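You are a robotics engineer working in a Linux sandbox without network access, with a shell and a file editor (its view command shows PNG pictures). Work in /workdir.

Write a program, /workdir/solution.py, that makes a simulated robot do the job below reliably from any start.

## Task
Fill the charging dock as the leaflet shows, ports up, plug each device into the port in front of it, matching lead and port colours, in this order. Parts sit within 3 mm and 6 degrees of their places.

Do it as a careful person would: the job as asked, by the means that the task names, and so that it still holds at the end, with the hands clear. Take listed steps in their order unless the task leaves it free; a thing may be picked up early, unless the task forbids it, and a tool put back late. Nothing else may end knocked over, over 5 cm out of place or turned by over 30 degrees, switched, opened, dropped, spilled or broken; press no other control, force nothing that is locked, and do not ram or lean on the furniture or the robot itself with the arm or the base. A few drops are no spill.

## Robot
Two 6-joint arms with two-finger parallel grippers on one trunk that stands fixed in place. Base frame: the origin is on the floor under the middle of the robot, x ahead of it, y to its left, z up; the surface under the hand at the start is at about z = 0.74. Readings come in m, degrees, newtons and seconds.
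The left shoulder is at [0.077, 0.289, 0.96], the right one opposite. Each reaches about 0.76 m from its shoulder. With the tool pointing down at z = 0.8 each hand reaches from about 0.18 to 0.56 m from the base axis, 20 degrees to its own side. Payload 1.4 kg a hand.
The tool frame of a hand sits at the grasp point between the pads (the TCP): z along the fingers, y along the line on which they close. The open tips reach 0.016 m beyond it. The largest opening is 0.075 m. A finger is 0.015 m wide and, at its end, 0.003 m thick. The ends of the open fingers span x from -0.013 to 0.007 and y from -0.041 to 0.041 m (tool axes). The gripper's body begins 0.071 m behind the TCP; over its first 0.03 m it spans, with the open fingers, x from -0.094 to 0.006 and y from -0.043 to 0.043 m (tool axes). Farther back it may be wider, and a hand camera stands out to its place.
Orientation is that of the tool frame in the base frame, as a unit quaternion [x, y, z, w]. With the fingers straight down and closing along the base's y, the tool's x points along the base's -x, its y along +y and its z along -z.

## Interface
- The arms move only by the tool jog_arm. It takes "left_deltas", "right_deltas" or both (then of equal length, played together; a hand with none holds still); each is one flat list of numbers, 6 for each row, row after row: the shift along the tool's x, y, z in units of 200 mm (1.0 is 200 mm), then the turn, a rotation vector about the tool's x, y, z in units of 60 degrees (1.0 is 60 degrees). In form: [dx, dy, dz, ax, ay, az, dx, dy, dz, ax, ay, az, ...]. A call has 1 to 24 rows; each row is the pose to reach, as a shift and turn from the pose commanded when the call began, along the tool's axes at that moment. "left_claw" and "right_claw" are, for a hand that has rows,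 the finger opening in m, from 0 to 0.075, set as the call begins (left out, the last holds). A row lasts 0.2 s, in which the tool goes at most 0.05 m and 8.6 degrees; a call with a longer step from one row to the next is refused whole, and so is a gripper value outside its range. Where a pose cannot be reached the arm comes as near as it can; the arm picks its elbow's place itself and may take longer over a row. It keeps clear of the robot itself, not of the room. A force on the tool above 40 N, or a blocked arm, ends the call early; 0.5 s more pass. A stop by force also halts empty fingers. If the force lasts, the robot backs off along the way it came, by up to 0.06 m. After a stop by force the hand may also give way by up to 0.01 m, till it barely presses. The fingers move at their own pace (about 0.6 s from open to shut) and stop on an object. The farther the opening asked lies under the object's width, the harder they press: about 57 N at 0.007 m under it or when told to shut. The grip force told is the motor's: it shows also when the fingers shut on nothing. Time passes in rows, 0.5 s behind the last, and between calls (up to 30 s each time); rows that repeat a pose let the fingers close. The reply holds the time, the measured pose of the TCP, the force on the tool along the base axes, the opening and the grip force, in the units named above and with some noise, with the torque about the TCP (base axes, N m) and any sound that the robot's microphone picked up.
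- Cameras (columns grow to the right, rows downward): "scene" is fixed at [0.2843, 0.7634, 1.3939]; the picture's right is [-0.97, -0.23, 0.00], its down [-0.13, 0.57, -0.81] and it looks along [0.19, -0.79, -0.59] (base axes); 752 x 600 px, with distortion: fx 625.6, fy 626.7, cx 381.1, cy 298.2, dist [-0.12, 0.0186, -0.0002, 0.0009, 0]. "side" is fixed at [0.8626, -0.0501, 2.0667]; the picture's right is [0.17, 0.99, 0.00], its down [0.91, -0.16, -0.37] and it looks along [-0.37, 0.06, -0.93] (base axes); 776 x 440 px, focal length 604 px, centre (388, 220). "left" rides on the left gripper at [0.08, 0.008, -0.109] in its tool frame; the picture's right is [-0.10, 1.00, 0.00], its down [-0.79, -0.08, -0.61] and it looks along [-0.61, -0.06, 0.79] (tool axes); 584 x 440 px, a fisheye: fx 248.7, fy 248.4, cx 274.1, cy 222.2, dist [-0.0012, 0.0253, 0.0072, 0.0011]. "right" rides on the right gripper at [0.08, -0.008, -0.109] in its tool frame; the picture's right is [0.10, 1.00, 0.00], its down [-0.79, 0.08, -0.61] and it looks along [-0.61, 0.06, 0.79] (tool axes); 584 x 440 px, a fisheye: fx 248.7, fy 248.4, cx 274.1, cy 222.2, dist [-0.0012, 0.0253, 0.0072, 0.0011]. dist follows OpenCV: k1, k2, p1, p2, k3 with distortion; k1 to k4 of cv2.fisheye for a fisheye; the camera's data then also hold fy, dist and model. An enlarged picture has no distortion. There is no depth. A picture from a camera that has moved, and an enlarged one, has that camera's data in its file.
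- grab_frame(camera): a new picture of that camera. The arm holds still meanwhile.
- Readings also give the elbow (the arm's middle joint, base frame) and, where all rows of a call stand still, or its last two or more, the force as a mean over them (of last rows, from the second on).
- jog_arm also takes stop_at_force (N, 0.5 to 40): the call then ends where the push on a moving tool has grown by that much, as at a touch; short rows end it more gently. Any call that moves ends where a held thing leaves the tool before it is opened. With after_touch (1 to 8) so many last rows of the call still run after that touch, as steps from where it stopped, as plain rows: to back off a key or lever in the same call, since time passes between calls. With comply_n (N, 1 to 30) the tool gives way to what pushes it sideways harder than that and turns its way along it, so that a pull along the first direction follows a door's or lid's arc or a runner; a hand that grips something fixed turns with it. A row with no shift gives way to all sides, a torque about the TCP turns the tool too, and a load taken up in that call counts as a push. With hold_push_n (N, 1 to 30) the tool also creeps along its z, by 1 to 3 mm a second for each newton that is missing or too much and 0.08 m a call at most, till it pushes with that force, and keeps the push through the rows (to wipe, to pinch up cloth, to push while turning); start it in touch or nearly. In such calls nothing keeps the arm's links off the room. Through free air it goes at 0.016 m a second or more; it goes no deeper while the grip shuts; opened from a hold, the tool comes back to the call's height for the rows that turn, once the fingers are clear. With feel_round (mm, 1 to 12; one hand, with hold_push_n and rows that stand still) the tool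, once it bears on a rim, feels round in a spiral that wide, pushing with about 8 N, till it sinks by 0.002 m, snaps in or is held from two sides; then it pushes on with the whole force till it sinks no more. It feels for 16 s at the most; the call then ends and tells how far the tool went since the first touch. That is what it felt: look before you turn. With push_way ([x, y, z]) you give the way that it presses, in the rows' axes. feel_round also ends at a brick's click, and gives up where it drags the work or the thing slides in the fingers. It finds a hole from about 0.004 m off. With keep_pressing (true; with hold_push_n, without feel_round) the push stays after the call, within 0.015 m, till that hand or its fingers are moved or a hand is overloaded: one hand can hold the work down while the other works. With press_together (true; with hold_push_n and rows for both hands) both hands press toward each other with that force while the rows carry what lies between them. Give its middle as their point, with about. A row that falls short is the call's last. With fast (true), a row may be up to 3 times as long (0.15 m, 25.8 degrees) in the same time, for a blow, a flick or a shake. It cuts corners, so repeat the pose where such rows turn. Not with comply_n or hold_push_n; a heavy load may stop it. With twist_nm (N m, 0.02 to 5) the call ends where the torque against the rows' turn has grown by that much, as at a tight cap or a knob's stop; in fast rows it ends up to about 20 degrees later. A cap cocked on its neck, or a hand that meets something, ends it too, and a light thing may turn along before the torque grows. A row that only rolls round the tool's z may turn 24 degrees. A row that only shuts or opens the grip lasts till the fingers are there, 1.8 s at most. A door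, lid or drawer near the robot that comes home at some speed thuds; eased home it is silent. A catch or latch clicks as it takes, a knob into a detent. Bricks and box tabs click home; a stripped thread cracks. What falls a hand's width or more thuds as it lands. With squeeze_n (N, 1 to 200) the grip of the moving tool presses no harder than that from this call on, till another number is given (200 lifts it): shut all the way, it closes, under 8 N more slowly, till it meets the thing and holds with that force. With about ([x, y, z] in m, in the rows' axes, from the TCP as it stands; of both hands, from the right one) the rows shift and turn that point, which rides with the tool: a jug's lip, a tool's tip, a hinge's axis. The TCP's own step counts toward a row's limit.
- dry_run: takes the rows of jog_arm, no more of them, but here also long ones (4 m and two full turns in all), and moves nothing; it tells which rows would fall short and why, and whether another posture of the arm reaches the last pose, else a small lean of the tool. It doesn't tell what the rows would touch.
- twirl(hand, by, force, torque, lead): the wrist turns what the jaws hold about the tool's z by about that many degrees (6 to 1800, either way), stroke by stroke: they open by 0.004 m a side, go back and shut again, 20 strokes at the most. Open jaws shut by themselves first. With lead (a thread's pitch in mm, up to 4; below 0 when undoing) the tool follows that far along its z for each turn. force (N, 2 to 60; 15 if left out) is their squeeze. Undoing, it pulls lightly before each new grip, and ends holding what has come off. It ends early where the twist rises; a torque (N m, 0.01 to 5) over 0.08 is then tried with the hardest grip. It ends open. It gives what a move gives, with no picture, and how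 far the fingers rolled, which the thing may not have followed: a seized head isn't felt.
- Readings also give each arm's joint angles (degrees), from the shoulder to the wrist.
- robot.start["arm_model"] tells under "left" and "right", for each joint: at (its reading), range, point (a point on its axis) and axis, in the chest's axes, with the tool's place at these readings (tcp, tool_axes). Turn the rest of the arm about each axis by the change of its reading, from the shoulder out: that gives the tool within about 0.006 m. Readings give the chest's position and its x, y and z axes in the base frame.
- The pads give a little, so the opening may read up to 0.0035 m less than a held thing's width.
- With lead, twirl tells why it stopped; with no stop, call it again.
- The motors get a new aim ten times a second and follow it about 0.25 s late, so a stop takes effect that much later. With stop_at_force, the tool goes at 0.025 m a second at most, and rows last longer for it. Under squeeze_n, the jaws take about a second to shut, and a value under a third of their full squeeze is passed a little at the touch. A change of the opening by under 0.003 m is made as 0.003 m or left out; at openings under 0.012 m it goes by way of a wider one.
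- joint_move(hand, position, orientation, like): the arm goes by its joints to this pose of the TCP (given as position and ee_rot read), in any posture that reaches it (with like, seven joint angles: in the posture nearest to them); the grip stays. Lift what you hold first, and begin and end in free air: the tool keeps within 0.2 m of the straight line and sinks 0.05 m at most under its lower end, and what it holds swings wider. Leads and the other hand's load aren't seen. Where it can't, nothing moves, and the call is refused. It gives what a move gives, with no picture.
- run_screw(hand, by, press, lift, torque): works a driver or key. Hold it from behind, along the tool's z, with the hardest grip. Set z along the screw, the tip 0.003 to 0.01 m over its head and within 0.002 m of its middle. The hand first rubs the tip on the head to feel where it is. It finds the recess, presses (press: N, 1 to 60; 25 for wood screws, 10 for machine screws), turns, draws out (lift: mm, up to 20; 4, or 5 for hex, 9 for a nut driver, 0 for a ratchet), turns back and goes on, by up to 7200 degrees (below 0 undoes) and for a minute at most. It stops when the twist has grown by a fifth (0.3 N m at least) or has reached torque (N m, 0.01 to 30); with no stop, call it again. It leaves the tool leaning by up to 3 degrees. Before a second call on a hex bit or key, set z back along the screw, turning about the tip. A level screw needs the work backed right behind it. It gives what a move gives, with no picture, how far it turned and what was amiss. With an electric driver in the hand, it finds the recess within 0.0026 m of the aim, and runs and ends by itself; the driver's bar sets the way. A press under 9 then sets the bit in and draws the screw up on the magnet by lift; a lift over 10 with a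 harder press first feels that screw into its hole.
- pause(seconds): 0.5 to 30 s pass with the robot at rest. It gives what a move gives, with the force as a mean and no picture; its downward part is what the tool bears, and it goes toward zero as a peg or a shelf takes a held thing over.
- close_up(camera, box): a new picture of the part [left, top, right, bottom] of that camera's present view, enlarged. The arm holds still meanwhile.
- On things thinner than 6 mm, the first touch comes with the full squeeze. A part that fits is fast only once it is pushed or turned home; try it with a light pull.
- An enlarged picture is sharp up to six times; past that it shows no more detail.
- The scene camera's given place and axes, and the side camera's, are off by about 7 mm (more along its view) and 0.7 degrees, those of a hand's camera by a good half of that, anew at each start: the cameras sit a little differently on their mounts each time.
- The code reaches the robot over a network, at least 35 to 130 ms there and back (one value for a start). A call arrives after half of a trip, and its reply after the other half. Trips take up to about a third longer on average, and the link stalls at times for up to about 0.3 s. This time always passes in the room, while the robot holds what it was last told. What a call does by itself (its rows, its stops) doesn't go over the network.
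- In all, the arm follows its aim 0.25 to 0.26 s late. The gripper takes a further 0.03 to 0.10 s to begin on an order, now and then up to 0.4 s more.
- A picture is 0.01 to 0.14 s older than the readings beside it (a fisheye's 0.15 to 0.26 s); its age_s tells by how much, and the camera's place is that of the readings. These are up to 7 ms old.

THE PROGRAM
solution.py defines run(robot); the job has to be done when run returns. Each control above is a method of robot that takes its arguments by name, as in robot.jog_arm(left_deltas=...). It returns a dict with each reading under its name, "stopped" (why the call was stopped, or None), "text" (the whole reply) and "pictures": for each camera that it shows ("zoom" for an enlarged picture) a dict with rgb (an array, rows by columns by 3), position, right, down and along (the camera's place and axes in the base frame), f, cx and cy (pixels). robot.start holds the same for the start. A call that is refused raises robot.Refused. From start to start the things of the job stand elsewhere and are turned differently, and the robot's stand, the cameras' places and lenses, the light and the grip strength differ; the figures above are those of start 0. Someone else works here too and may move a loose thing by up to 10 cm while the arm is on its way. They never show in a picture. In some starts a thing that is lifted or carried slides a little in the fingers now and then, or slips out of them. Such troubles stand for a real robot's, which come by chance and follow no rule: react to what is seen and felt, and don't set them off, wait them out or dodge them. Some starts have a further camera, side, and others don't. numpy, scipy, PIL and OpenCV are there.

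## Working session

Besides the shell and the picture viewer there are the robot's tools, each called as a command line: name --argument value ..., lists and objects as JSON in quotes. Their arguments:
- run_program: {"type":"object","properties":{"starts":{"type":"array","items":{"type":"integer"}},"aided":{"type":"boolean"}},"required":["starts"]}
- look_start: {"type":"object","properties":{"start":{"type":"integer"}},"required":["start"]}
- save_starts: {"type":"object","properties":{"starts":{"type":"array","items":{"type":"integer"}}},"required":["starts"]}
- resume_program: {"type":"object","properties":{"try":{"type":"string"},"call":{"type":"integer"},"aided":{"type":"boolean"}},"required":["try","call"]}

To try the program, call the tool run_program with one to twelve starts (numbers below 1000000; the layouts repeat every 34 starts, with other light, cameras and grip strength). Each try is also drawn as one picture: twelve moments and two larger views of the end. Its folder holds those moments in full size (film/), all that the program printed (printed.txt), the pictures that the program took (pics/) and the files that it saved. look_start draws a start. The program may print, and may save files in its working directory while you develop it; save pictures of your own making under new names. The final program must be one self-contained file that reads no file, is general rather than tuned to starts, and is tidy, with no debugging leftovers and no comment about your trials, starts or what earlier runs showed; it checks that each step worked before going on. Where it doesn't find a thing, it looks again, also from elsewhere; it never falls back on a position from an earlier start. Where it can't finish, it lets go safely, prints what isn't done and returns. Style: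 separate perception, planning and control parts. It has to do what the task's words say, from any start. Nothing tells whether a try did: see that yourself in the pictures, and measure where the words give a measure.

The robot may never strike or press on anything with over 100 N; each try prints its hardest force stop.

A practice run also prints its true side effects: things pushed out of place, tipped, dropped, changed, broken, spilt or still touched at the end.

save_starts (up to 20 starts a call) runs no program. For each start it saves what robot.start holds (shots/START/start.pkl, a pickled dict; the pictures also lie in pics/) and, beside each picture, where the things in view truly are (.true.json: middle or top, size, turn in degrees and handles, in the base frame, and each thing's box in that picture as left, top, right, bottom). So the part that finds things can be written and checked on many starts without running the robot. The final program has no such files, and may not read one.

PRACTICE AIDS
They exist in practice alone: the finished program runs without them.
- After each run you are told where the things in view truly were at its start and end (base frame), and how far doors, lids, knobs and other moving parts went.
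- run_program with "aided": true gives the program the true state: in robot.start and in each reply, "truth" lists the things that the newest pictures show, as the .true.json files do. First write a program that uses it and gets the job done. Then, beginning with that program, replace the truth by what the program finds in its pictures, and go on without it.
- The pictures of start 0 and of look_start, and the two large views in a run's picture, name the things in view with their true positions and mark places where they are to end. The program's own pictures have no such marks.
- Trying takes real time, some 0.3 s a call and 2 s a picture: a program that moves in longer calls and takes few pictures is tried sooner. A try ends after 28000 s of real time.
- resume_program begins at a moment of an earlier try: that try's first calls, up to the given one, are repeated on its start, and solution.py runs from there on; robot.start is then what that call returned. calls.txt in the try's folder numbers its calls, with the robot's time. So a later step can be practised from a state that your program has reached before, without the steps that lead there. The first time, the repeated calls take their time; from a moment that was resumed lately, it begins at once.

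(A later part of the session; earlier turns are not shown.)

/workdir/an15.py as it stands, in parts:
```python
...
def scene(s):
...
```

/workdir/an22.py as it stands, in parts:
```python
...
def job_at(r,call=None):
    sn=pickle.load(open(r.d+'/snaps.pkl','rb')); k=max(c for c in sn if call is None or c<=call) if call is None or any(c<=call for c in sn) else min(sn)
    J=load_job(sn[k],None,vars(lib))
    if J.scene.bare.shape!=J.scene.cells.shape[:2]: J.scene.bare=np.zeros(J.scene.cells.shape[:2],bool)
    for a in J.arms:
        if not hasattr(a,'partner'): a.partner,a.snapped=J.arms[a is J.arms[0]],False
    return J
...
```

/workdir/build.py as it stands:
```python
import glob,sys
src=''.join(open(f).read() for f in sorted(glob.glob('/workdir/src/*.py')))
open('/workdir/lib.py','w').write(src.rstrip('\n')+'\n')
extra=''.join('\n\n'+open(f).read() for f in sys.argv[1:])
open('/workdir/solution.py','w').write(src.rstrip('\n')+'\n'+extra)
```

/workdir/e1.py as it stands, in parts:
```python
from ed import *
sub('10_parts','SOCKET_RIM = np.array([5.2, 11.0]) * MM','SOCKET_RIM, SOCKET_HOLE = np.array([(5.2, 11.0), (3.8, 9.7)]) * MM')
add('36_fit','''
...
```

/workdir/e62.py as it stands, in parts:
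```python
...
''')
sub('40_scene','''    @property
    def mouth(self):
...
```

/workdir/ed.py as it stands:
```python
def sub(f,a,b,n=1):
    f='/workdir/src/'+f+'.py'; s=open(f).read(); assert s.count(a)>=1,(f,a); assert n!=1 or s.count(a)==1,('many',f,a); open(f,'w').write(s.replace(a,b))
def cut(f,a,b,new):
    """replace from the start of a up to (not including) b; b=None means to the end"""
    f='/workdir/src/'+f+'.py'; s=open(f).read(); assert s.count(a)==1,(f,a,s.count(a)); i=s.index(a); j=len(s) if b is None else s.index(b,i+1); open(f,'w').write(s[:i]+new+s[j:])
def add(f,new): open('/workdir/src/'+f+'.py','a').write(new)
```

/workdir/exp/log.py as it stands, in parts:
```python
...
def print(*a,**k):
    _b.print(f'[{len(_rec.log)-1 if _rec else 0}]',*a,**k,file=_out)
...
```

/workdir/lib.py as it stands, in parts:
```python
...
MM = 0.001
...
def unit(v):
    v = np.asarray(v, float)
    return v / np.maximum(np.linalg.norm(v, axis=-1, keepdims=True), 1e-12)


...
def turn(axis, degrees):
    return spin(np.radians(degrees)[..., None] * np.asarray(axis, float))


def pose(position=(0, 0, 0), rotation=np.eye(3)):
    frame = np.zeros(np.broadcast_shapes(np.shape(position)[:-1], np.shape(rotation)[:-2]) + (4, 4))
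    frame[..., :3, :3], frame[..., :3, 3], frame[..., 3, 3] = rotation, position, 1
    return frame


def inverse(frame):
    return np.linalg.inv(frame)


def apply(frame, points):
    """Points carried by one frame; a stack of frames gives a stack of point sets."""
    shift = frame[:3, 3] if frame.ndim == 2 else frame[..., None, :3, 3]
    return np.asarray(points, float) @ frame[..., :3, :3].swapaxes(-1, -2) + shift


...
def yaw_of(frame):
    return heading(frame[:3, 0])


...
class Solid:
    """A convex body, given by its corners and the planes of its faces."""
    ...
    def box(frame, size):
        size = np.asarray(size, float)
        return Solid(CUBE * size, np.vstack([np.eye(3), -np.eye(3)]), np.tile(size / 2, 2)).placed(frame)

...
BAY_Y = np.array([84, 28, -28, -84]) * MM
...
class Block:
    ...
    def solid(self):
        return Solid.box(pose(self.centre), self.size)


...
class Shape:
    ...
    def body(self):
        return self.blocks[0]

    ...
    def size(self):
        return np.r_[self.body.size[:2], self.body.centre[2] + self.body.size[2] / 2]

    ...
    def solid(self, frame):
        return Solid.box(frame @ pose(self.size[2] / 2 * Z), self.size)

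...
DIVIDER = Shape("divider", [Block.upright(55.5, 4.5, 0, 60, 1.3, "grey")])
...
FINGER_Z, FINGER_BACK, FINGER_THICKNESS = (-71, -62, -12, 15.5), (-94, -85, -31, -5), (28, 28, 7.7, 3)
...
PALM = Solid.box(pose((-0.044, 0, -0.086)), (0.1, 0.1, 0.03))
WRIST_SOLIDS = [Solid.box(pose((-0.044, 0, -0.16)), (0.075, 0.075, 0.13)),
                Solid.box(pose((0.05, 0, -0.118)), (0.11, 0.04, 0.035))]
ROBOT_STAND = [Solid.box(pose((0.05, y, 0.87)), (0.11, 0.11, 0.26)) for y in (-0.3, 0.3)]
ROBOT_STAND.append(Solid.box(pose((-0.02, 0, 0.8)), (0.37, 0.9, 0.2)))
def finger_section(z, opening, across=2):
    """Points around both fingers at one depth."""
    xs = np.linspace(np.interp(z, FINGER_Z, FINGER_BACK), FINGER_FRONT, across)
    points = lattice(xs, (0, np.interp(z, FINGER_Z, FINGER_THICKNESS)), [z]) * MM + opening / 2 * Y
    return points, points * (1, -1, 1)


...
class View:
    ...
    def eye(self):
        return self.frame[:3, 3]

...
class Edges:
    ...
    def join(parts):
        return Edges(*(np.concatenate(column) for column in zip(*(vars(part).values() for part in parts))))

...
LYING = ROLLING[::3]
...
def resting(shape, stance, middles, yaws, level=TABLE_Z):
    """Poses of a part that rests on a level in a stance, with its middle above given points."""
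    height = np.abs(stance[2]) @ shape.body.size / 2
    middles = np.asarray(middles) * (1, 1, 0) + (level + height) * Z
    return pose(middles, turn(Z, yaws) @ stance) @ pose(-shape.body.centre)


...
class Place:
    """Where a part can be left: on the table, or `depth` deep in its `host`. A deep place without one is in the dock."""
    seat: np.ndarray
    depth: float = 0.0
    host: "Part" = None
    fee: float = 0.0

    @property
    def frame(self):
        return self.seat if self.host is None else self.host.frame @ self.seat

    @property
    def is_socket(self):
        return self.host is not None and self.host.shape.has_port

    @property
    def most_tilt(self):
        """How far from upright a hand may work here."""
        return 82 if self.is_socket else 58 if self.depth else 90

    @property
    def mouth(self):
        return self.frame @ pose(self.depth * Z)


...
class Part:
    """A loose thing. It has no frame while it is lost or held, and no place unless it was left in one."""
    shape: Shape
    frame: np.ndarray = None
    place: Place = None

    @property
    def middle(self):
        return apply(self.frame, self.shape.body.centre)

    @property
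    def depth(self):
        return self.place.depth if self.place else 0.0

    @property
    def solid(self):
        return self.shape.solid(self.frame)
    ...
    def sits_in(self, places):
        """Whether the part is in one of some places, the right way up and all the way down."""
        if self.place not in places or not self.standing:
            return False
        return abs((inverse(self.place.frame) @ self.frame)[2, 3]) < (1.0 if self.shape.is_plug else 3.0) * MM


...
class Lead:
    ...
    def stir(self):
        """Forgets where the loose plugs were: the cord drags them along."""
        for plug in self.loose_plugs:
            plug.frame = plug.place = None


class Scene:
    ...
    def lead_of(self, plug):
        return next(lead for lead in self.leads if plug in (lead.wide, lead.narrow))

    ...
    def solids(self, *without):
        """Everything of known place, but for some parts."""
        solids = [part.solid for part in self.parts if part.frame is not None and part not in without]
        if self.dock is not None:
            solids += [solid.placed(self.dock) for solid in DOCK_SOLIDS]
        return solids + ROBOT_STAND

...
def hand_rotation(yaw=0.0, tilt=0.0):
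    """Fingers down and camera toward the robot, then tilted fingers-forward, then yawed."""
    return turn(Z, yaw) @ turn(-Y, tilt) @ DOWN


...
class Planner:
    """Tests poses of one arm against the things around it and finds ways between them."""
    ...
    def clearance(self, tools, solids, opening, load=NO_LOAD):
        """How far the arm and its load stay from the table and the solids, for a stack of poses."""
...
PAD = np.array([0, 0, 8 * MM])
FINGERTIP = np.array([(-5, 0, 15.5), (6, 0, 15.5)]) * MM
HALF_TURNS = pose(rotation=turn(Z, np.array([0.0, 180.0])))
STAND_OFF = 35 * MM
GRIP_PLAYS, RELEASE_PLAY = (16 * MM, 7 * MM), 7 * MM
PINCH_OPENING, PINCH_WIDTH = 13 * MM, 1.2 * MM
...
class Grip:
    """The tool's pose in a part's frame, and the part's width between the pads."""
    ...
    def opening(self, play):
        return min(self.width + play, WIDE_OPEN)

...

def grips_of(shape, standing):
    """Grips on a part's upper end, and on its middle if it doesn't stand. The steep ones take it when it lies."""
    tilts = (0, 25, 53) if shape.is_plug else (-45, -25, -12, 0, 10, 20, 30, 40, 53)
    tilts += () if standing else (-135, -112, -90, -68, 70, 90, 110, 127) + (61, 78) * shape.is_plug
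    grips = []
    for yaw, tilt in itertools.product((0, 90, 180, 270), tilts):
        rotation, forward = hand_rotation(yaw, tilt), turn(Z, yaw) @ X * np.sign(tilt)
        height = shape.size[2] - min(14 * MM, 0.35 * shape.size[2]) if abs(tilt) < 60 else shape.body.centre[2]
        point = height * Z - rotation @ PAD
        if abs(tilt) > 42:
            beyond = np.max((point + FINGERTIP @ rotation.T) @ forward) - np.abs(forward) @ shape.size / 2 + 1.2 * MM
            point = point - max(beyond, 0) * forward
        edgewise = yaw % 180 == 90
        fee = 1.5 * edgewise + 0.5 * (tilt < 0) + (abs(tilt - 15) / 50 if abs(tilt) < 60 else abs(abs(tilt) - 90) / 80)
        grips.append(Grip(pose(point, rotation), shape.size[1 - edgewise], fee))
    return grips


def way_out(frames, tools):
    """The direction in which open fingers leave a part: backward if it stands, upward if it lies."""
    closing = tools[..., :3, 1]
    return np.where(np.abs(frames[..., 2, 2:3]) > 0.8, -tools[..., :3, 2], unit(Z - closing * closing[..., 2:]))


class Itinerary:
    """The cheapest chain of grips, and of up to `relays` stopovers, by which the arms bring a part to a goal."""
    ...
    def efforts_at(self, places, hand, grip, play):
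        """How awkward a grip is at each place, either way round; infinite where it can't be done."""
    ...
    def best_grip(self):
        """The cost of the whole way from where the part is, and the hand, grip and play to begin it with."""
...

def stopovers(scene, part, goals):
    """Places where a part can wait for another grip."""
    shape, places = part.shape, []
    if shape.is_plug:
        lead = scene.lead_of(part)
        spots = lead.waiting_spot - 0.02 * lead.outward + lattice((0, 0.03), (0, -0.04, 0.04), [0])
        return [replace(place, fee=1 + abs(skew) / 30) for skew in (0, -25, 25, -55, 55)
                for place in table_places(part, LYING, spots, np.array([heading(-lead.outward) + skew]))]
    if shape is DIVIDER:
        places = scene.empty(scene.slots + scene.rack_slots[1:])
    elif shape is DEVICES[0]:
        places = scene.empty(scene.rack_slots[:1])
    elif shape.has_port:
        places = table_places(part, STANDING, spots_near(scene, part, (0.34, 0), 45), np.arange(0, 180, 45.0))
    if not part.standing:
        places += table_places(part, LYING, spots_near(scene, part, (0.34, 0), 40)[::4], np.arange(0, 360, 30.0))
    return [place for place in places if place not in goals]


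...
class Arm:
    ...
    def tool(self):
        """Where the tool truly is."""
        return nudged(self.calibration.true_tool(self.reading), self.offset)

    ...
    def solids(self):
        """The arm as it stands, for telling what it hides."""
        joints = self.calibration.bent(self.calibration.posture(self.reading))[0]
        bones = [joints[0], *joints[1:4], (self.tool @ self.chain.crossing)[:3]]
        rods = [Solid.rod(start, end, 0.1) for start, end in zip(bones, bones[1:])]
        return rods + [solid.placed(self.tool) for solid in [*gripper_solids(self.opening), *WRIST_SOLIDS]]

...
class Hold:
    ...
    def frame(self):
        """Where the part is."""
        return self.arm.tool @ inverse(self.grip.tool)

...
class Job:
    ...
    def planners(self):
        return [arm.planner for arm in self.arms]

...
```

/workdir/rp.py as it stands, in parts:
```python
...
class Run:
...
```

View /workdir/pics/a.png

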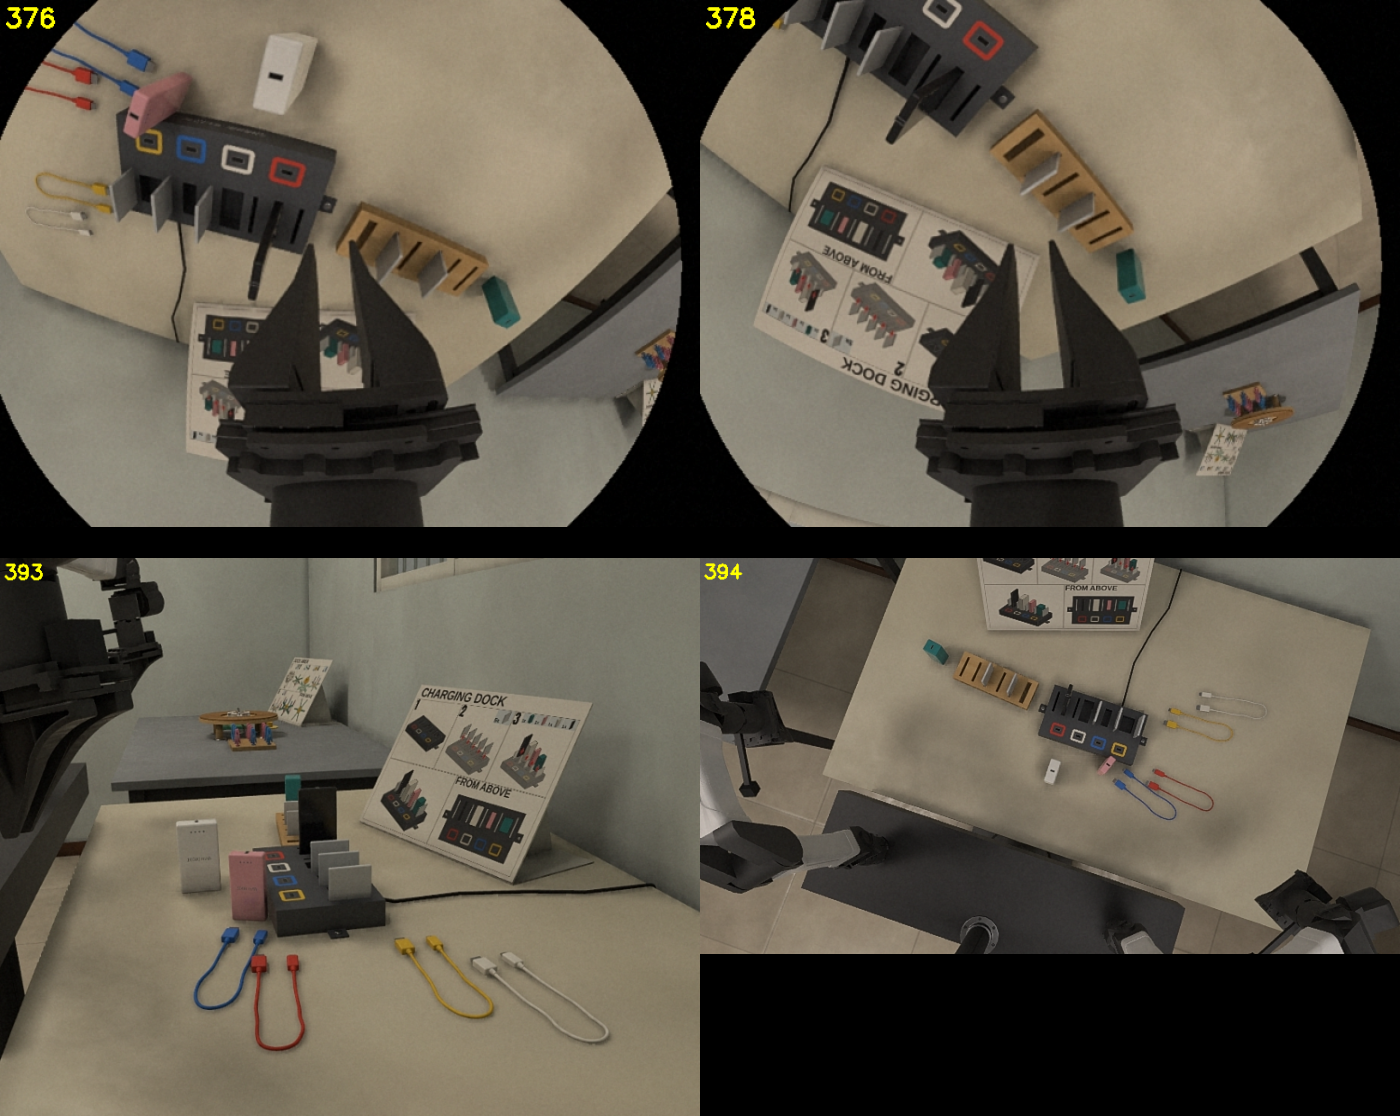

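```bash
cd /workdir && python3 - <<'E'
from ed import *
sub('10_parts',"ROBOT_STAND = [Solid.box(pose((0.05, y, 0.87)), (0.11, 0.11, 0.26)) for y in (-0.3, 0.3)]",
 "ROBOT_STAND = [Solid.box(pose((0.06, y, 0.9)), (0.15, 0.14, 0.32)) for y in (-0.295, 0.295)]")
# scene
sub('40_scene','''    host: "Part" = None
    fee: float = 0.0
''','''    host: "Part" = None
    fee: float = 0.0
    taking: "Grip" = None
''')
sub('40_scene','''    """Where a part can be left: on the table, or `depth` deep in its `host`. A deep place without one is in the dock."""''',
'''    """Where a part can be left: on the table, `depth` deep in its `host` or else in the dock, or to the other hand's `taking`."""''')
sub('40_scene','''        return 82 if self.is_socket else 58 if self.depth else 90''','''        return 58 if self.depth else 100''')
sub('40_scene','''    frame: np.ndarray = None
    place: Place = None

    @property
    def middle''','''    frame: np.ndarray = None
    place: Place = None
    snapped: bool = False

    @property
    def middle''')
sub('40_scene','''        return abs((inverse(self.place.frame) @ self.frame)[2, 3]) < (1.0 if self.shape.is_plug else 3.0) * MM
''','''        return self.snapped if self.shape.is_plug else abs(self.height) < 3 * MM

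    @property
    def height(self):
        """How far the part stands above its place."""
        return (inverse(self.place.frame) @ self.frame)[2, 3]

    def forget(self):
        self.frame, self.place, self.snapped = None, None, False
''')
sub('40_scene','''            plug.frame = plug.place = None''','''            plug.forget()''')
# grips
cut('56_grip','def grips_of(shape, standing):','def way_out','''def grip_heights(shape, tilt):
    """Where along a part the pads may sit. On a plug, they can leave one end free for the other hand."""
    if not shape.is_plug:
        return [shape.size[2] - 14 * MM if abs(tilt) < 60 else shape.body.centre[2]]
    if abs(tilt) < 60:
        return shape.size[2] - np.array([11.5, 6, 3]) * MM
    return np.array([shape.tip, shape.size[2] - 2 * MM]) - 2 * MM * np.sign(tilt)


def grips_of(shape, standing):
    """Grips on a part's upper end and, if it doesn't stand, steep ones across it."""
    tilts = (10, 25, 40, 53) if shape.is_plug else (-45, -25, -12, 0, 10, 20, 30, 40, 53)
    tilts += () if standing else (-135, -112, -90, -68, 70, 90, 110, 127)
    grips = []
    for yaw, tilt in itertools.product((0, 90, 180, 270), tilts):
        rotation, forward, edgewise = hand_rotation(yaw, tilt), turn(Z, yaw) @ X * np.sign(tilt), yaw % 180 == 90
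        for rank, height in enumerate(grip_heights(shape, tilt)):
            point = height * Z - rotation @ PAD
            if abs(tilt) > 42:
                beyond = np.max((point + FINGERTIP @ rotation.T) @ forward) - np.abs(forward) @ shape.size / 2 + 1.2 * MM
                point = point - max(beyond, 0) * forward
            fee = 1.5 * edgewise + 0.5 * (tilt < 0) + (abs(tilt - 15) / 50 + rank ** 2 / 2 if abs(tilt) < 60 else abs(abs(tilt) - 90) / 80)
            grips.append(Grip(pose(point, rotation), shape.size[1 - edgewise], fee))
    return grips


''')
add('56_grip','''

DIRECTIONS = Rotation.random(1500, random_state=0).apply(Z)


def extents(grip):
    """How far the open fingers, the wrist and the camera of a gripping hand reach in each direction, and against it."""
    fingers = np.vstack([side for z in FINGER_Z for side in finger_section(z, grip.opening(GRIP_PLAYS[0]))])
    pieces = [fingers] + [1.3 * solid.corners - 0.3 * solid.corners.mean(0) for solid in (PALM, *WRIST_SOLIDS)]
    heights = [apply(grip.tool, piece) @ DIRECTIONS.T for piece in pieces]
    return np.array([(piece.min(0), piece.max(0)) for piece in heights], np.float32).swapaxes(0, 1)


class Passing(Itinerary):
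    """The cheapest chain of grips by which a plug goes from hand to hand, up to `relays` times, and on to a goal."""

    def __init__(self, part, goals, meetings, relays, planners, obstacles):
        super().__init__(part, goals, [], 0, planners, obstacles)
        self.meetings = meetings
        self.hands = np.array([hand for hand, _ in self.ways])
        self.lows = np.array([extents(grip)[0] for _, grip in self.ways])
        self.strains, self.flanks = np.swapaxes([self.at_meetings(*way) for way in self.ways], 0, 1)
        self.rests = np.array([Itinerary.onward(self, way) for way in range(len(self.ways))])
        passes = np.array([self.passes(*way, *meeting).min(1) for way, *meeting in zip(self.ways, self.strains, self.flanks)])
        for _ in range(relays):
            self.rests = np.minimum(self.rests, np.min(passes + self.rests, 1))

    def onward(self, way):
        return self.rests[way]

    def at_meetings(self, hand, grip):
        """The efforts of a hand and grip at the meetings, and how far its wrist keeps to its own side there."""
        chain = self.planners[hand].chain
        frames = np.array([place.frame for place in self.meetings])[:, None] @ HALF_TURNS
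        flanks = chain.side * ((frames @ grip.tool @ chain.crossing)[..., 1] - frames[..., 1, 3])
        return self.efforts_at(self.meetings, hand, replace(grip, fee=0.0), GRIP_PLAYS[0]).ravel(), flanks.ravel()

    def passes(self, hand, grip, strains, flanks):
        """The cost of passing the plug from a hand and grip to each way, at each meeting."""
        room = np.min([(self.lows - high).max(-1).min(-1) for high in extents(grip)[1]], 0) / MM
        fees = np.where((self.hands != hand) & (room > 2), self.MOVE_FEE + 6 / np.maximum(room, 1), np.inf)
        return fees[:, None] + strains + np.where(flanks + self.flanks > 0.17, self.strains, np.inf)

    def best_place(self, hand, grip):
        costs = self.passes(hand, grip, *self.at_meetings(hand, grip)) + self.rests[:, None] - self.MOVE_FEE
        way, index, half_turn = np.unravel_index(costs.argmin(), (len(self.ways), len(self.meetings), 2))
        meeting = replace(self.meetings[index], taking=self.ways[way][1])
        direct = super().best_place(hand, grip)
        return direct if direct[0] <= costs.min() else (costs.min(), meeting, meeting.frame @ HALF_TURNS[half_turn])
''')
cut('58_places','''        lead = scene.lead_of(part)
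        spots = lead.waiting_spot - 0.02''','    if shape is DIVIDER:','''        return meetings(scene.lead_of(part).port.frame[:3, 3])
''')
sub('58_places','def stopovers(scene, part, goals):','''def meetings(port):
    """Places in the air, within a lead's length of its port, at which a plug can change hands."""
    spot = port + 0.17 * unit(((0.3, 0, 0) - port) * (1, 1, 0))
    leans = [np.eye(3)] + [turn(turn(Z, way) @ X, lean) for lean in (28.0, 55.0) for way in np.arange(0, 360, 45.0)]
    return [Place(pose((max(spot[0], 0.32), spot[1], 0.93), lean @ turn(Z, roll))) for lean in leans for roll in np.arange(0, 180, 30.0)]


def stopovers(scene, part, goals):''')
E
python3 build.py exp/log.py; cat > an49.py <<'E'
import sys,re,glob,time
from an22 import *
from multiprocessing import Pool
def nm(h,g):
    t=np.degrees(np.arccos(-g.tool[2,2]))*np.sign(-g.tool[2,0]); return f'{"LR"[h]}{t:.0f}{"e" if g.width<0.01 else "w"}{apply(g.tool,PAD)[2]*1000:.0f}'
def chain(it,h,g):
    s=nm(h,g)
    for _ in range(4):
        c,pl,fr=it.best_place(h,g)
        if pl.taking is None: break
        h,g=1-h,pl.taking; s+='>'+nm(h,g)
    return s
def one(d):
    r=Run(d); J=job_at(r,600); S=J.scene; D=S.dock; out=f'{r.seed} dock {D[:2,3]*1000} {yaw_of(D):.0f}\n'
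    for p,pl in zip(S.devices+S.dividers,S.pockets+S.slots): p.frame,p.place=pl.frame,pl
    for p in S.plugs: p.frame=p.place=None
    for k,lead in enumerate(S.leads):
        lead.wide.frame,lead.wide.place=lead.port.frame,lead.port
        t=time.time(); it=Passing(lead.narrow,[lead.socket],stopovers(S,lead.narrow,[]),2,J.planners,S.solids(lead.narrow))
        out+=f'  {lead.colour:7} {time.time()-t:.0f}s'
        for st in LYING:
            for dx,dy,hd in ((-0.02,-0.11,35),(-0.04,-0.11,62),(-0.015,-0.14,85),(-0.08,-0.07,40),(-0.09,-0.11,5)):
                m=apply(D,np.array([-0.07+dx,BAY_Y[k]+dy,0]))
                lead.narrow.frame=resting(lead.narrow.shape,st,m,hd+yaw_of(D))
                c,h,g,pl=it.best_grip()
                out+='   -- ' if g is None else f'  {c:.0f}:'+chain(it,h,g)
            out+='\n            '
        out=out.rstrip()+'\n'
        lead.narrow.frame,lead.narrow.place=lead.socket.frame,lead.socket
    return out
if __name__=='__main__':
    with Pool(2) as p: print(''.join(p.map(one,[f'024_start{s}' for s in sys.argv[1:]])))
E
time python3 an49.py 35 39
```

```text
35 dock [471.6   -3.32] 1
  red     16s  16:R110w5>L25w26  16:R110w5>L25w26   --   16:R110w5>L25w26  16:R90w5>L25w29
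              19:L-90e8>R53w29  19:L-90e8>R53w29   --   19:L-90e8>R53w29  22:R90e5>L53e29
  white   16s  16:R110w5>L25w26  15:L-68w8>R40w26   --   15:L-68w8>R40w26  16:R90w5>L25w29
              18:L-90e8>R40w29  19:L-68e8>R40e26   --   18:L-90e8>R40w29  22:L90e5>R53e29
  blue    18s  18:R110w5>L40w26  16:L-68w8>R40w26  17:R90w5>L53w26  15:L-68w8>R40w26  17:R90w5>L53w26
              20:R127e5>L53w29  19:L-68e8>R40e26  19:R-90e8>L40w29  17:L-90e8>R25w29  18:L-90e8>R25w29
  yellow  20s  17:R90w5>L53w26  17:R90w5>L53w26  17:R90w5>L53w26  17:R90w5>L53w26  17:R90w5>L53w26
              21:R127e5>L53w29  20:R127e5>L53w29  19:R-90e8>L40w29  21:R127e5>L53w29  26:R90e28>L127w5>R25w26
39 dock [ 536.02 -208.65] -1
  red     16s   --    --    --   27:R90w28>L127e5>R25w29  27:R90w28>L127e5>R25w29
               --    --    --   27:R90e28>L127w5>R25w26  27:R90e28>L127w5>R25w26
  white   16s   --    --    --   27:R90w28>L127e5>R25w29  27:R90w28>L127e5>R25w29
               --    --    --   26:R90e28>L127w5>R25w26  26:R90e28>L127w5>R25w26
  blue    18s   --    --   28:R-68w32>L90w5>R53w26  27:R90w28>L127e5>R25w29  27:R90w28>L127e5>R25w29
               --    --    --   26:R90e28>L127w5>R25w26  26:R90e28>L127w5>R25w26
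  yellow  18s  27:R90w28>L127e5>R25w29  27:R90w28>L127e5>R25w29  27:R90w28>L127e5>R25w29  27:R90w28>L127e5>R25w29  24:R70w28>L-68w8>R40w26
              26:R90e28>L127w5>R25w26  26:R90e28>L127w5>R25w26  26:R90e28>L127w5>R25w26  26:R90e28>L127w5>R25w26  26:R90e28>L127w5>R25w26

real	1m43.817s
user	3m15.964s
sys	0m2.523s
```

```bash
cd /workdir && python3 - <<'E'
from ed import *
sub('56_grip',"GRIP_PLAYS, RELEASE_PLAY = (16 * MM, 7 * MM), 7 * MM","GRIP_PLAYS, TAKING_PLAY, RELEASE_PLAY = (16 * MM, 7 * MM), 12 * MM, 7 * MM")
cut('56_grip','DIRECTIONS = ',None,'''DIRECTIONS = turn(Z, 137.5 * np.arange(800)) @ turn(X, np.degrees(np.arccos(np.linspace(-1, 1, 800)))) @ Z


def extents(grip, play):
    """Where, along each direction, the pieces of a gripping hand begin and where they end."""
    sections = [np.vstack(finger_section(z, grip.opening(play))) for z in FINGER_Z]
    bulky = [np.vstack(sections[:3]), PALM.corners] + [solid.corners for solid in WRIST_SOLIDS]
    pieces = [np.vstack(sections[2:])] + [1.15 * corners - 0.15 * corners.mean(0) for corners in bulky]
    heights = [apply(grip.tool, corners) @ DIRECTIONS.T for corners in pieces]
    return np.array([(piece.min(0), piece.max(0)) for piece in heights], np.float32).swapaxes(0, 1)


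class Passing(Itinerary):
    """The cheapest chain of grips by which a plug goes from hand to hand, up to `relays` times, and on to a goal."""

    def __init__(self, part, goals, meetings, relays, planners, obstacles):
        super().__init__(part, goals, [], 0, planners, obstacles)
        self.meetings = np.array([place.frame for place in meetings])
        self.hands = np.array([hand for hand, _ in self.ways])
        self.beginnings = np.array([extents(grip, TAKING_PLAY)[0] for _, grip in self.ways])
        self.strains, self.flanks = np.swapaxes([self.at_meetings(*way) for way in self.ways], 0, 1)
        self.rests = np.array([Itinerary.onward(self, way) for way in range(len(self.ways))])
        passes = np.array([self.passes(*way, *meeting).min(1) for way, *meeting in zip(self.ways, self.strains, self.flanks)])
        for _ in range(relays):
            self.rests = np.minimum(self.rests, np.min(passes + self.rests, 1))

    def onward(self, way):
        return self.rests[way]

    def at_meetings(self, hand, grip):
        """How awkward a hand and grip are at each meeting, and how far the wrist keeps to its own side there."""
        planner, tools = self.planners[hand], self.meetings @ grip.tool
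        flanks = planner.chain.side * ((tools @ planner.chain.crossing)[:, 1] - tools[:, 1, 3])
        strains = np.full(len(tools), np.inf)
        hopeful = (flanks > 0) & (tools[:, 2, 2] < 0.1) & (planner.chain.slack(tools) > 3)
        if hopeful.any():
            slack = planner.slack(tools[hopeful])
            room = planner.clearance(tools[hopeful], self.obstacles, grip.width)
            strains[hopeful] = np.where((slack > 8) & (room > Planner.MARGIN), 15 / slack, np.inf)
        return strains, flanks

    def passes(self, hand, grip, strains, flanks):
        """The cost of passing the plug from a hand and grip to each way, at each meeting."""
        others, fees = self.hands != hand, np.full(len(self.ways), np.inf)
        room = np.min([(self.beginnings[others] - end).max(-1).min(-1) for end in extents(grip, RELEASE_PLAY)[1]], 0) / MM
        fees[others] = np.where(room > 2, self.MOVE_FEE + 8 / np.maximum(room, 1), np.inf)
        return fees[:, None] + strains + np.where(flanks + self.flanks > 0.17, self.strains, np.inf)

    def best_place(self, hand, grip):
        costs = self.passes(hand, grip, *self.at_meetings(hand, grip)) + self.rests[:, None] - self.MOVE_FEE
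        way, meeting = np.unravel_index(costs.argmin(), costs.shape)
        passed = costs.min(), Place(self.meetings[meeting], taking=self.ways[way][1]), self.meetings[meeting]
        return min(super().best_place(hand, grip), passed, key=lambda choice: choice[0])
''')
sub('58_places','for lean in leans for roll in np.arange(0, 180, 30.0)]','for lean in leans for roll in np.arange(0, 360, 24.0)]')
sub('58_places','for lean in (28.0, 55.0) for way in np.arange(0, 360, 45.0)]','for lean in (28.0, 55.0, 80.0) for way in np.arange(0, 360, 36.0)]')
E
python3 build.py exp/log.py; time python3 an49.py 40 39 34 46
```

```text
40 dock [ 486.15 -182.56] -0
  red     5s  14:R110w5>L53w26  14:R90w5>L53w26   --   14:R90w5>L53w26  14:R90w5>L53w26
              17:R127e5>L53w29  17:R127e5>L53w29   --   18:R127e5>L53w29  18:R110e5>L10e29>R110w5>L53w26
  white   6s   --    --    --   21:R90w28>L127e5>R10w29  21:R90w28>L127e5>R10w29
               --    --    --    --    --
  blue    6s   --   27:R-90w32  22:R-68w32>L90w5>R53w26  21:R90w28>L127e5>R10w29  21:R90w28>L127e5>R10w29
               --    --   24:R-68e32>L127w5>R10w26   --    --
  yellow  6s  21:R90w28>L127e5>R10w29  21:R90w28>L127e5>R10w29  21:R-68w32>L90w5>R53w26  21:R90w28>L127e5>R10w29  21:R90w28>L127e5>R10w29
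               --   25:R-68e32>L127w5>R40w26  24:R-68e32>L127w5>R40w26   --   21:R70e28>L127w5>R40w26
39 dock [ 536.02 -208.65] -1
  red     5s   --    --    --   22:R90w28>L-68w8>R25w26  22:R90w28>L-68w8>R25w26
               --    --    --   27:R90e28  27:R90e28
  white   6s   --   27:R-90w32>L70w5>R53w29   --   21:R90w28>L127e5>R25w29  21:R90w28>L127e5>R25w29
               --    --    --   28:R90e28  28:R90e28
  blue    6s   --   25:R-90w32>L70w5>R53w29  21:R-68w32>L90w5>R53w26  21:R90w28>L127e5>R25w29  21:R90w28>L127e5>R25w29
               --    --   24:R-68e32>L127w5>R25w26   --    --
  yellow  6s  21:R90w28>L110w5>R25w26  21:R90w28>L110w5>R25w26  21:R-68w32>L90w5>R53w26  21:R90w28>L110w5>R25w26  21:R70w28>L90w5>R53w26
               --   25:R-68e32>L127w5>R40w26  24:R-68e32>L127w5>R40w26   --   21:R70e28>L127w5>R40w26
34 dock [465.58 -82.26] 0
  red     5s  13:R110w5>L53w26  13:R110w5>L53w26   --   13:R110w5>L53w26  14:L90w5>R53w26
              17:R127e5>L25w29  17:R127e5>L25w29   --   17:R127e5>L25w29  19:L90e5>R53e29
  white   6s  14:R127w5>L40w26  14:R90w5>L53w26   --   14:L90w5>R53w26  14:R90w5>L53w26
              17:R127e5>L40w29  17:R127e5>L40w29   --   18:L127e5>R25w29  20:L90e5>R53e29
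  blue    6s  14:R110w5>L53w26  14:R90w5>L53w26  14:R90w5>L53w26  14:R90w5>L53w26  14:R90w5>L53w26
              17:R127e5>L53w29  17:R127e5>L53w29  17:R127e5>L53w29  19:L-68e8>R25e26  21:R90e5>L53e29
  yellow  7s  14:R90w5>L53w26  14:R90w5>L53w26  14:R90w5>L53w26  14:R90w5>L53w26  14:R90w5>L53w26
              17:R127e5>L53w29  17:R127e5>L53w29  18:R127e5>L53w29   --   21:R70e28>L127w5>R10w26
46 dock [532.25 -99.67] 0
  red     5s  14:R110w5>L53w26  14:R90w5>L53w26   --   14:R90w5>L53w26  14:R90w5>L53w26
              17:R127e5>L53w29  17:R127e5>L53w29   --   17:R127e5>L53w29  17:L127e5>R40w29
  white   6s  14:R110w5>L53w26  14:R90w5>L53w26   --   14:R90w5>L53w26  14:R90w5>L53w26
              17:R127e5>L53w29  17:R127e5>L53w29   --   17:R127e5>L53w29  17:R127e5>L53w29
  blue    6s   --   27:R110w28>L70w5>R53w29  22:R-68w32>L127e5>R25w29  21:R90w28>L-68w8>R25w26  21:R90w28>L-68w8>R25w26
               --    --   25:R-68e32>L127w5>R40w26   --    --
  yellow  6s  21:R90w28>L127e5>R25w29  21:R90w28>L127e5>R25w29  21:R-68w32>L90w5>R53w26  21:R90w28>L127e5>R25w29  21:R70w28>L110w5>R25w26
              27:R90e28  27:R90e28  25:R-68e32>L127w5>R40w26  27:R90e28  22:R70e28>L127w5>R40w26

real	1m37.624s
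user	3m12.244s
sys	0m0.148s
```

```bash
cd /workdir && python3 - <<'E'
from ed import *
sub('56_grip','''    return np.array([shape.tip, shape.size[2] - 2 * MM]) - 2 * MM * np.sign(tilt)
''','''    if abs(tilt) > 140:
        return [shape.tip]
    return np.array([shape.tip, shape.size[2] - 2 * MM]) - 2 * MM * np.sign(tilt)
''')
sub('56_grip','''(-135, -112, -90, -68, 70, 90, 110, 127)
''','''(-135, -112, -90, -68, 70, 90, 110, 127) + (-155, 155) * shape.is_plug
''')
sub('56_grip','if abs(tilt) > 42:','if 42 < abs(tilt) < 140:')
cut('58_places','    leans = [np.eye(3)]','def stopovers','''    rotations = Rotation.random(1500, random_state=0).as_matrix()
    return [Place(frame) for frame in pose((max(spot[0], 0.32), spot[1], 0.93), rotations[rotations[:, 2, 2] > -0.3])]


''')
E
python3 build.py exp/log.py; time python3 an49.py 40 39
```

```text
40 dock [ 486.15 -182.56] -0
  red     9s  14:R110w5>L53w26  14:R90w5>L53w26   --   14:R90w5>L53w26  14:R90w5>L53w26
              17:R127e5>L53w29  17:R127e5>L53w29   --   18:R127e5>L53w29  19:R110e5>L53e26
  white   10s   --   24:R110w28>L155e7>R25w29   --   21:R90w28>L155e7>R25w29  21:R90w28>L155e7>R25w29
               --   25:R110e28>L-155e7>R53w29   --   24:R90e28>L-155e7>R53w29  24:R90e28>L-155e7>R53w29
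  blue    11s   --   24:R110w28>L155e7>R25w29  22:R-68w32>L90w5>R53w26  21:R90w28>L155e7>R25w29  21:R90w28>L155e7>R25w29
               --   24:R110e28>L-155e7>R53w29  24:R-68e32>L127w5>R40w26  24:R90e28>L-155e7>R53w29  24:R90e28>L-155e7>R53w29
  yellow  11s  21:R90w28>L155e7>R10w29  21:R90w28>L155e7>R10w29  21:R90w28>L155e7>R10w29  21:R90w28>L155e7>R10w29  21:R90w28>L155e7>R10w29
              24:R90e28>L-155e7>R53w29  24:R90e28>L-155e7>R53w29  24:R-68e32>L127w5>R10w26  24:R90e28>L-155e7>R53w29  21:R70e28>L127w5>R40w26
39 dock [ 536.02 -208.65] -1
  red     9s   --   24:R110w28>L155e7>R40w29   --   21:R90w28>L155e7>R40w29  21:R90w28>L155e7>R40w29
               --   25:R110e28>L-155e7>R53w29   --   24:R90e28>L155e7>R40w29  24:R90e28>L155e7>R40w29
  white   10s   --   22:R110w28>L155e7>R25w29   --   21:R90w28>L155e7>R25w29  21:R90w28>L155e7>R25w29
               --   24:R110e28>L-155e7>R40w29   --   24:R90e28>L155e7>R40w29  24:R90e28>L155e7>R40w29
  blue    10s  23:R127w28  22:R110w28>L155e7>R25w29  21:R-68w32>L90w5>R53w26  21:R90w28>L155e7>R25w29  21:R90w28>L155e7>R25w29
               --   24:R110e28>L-155e7>R53w29  24:R-68e32>L127w5>R40w26  24:R90e28>L-155e7>R53w29  24:R90e28>L-155e7>R53w29
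  yellow  11s  20:R110w28>L155e7>R25w29  20:R110w28>L155e7>R25w29  21:R110w28>L155e7>R25w29  20:R110w28>L155e7>R25w29  20:R110w28>L155e7>R25w29
              24:R90e28>L-155e7>R40w29  24:R90e28>L-155e7>R40w29  24:R-68e32>L127w5>R40w26  24:R90e28>L-155e7>R40w29  21:R70e28>L127w5>R40w26

real	1m12.862s
user	2m17.589s
sys	0m0.919s
```

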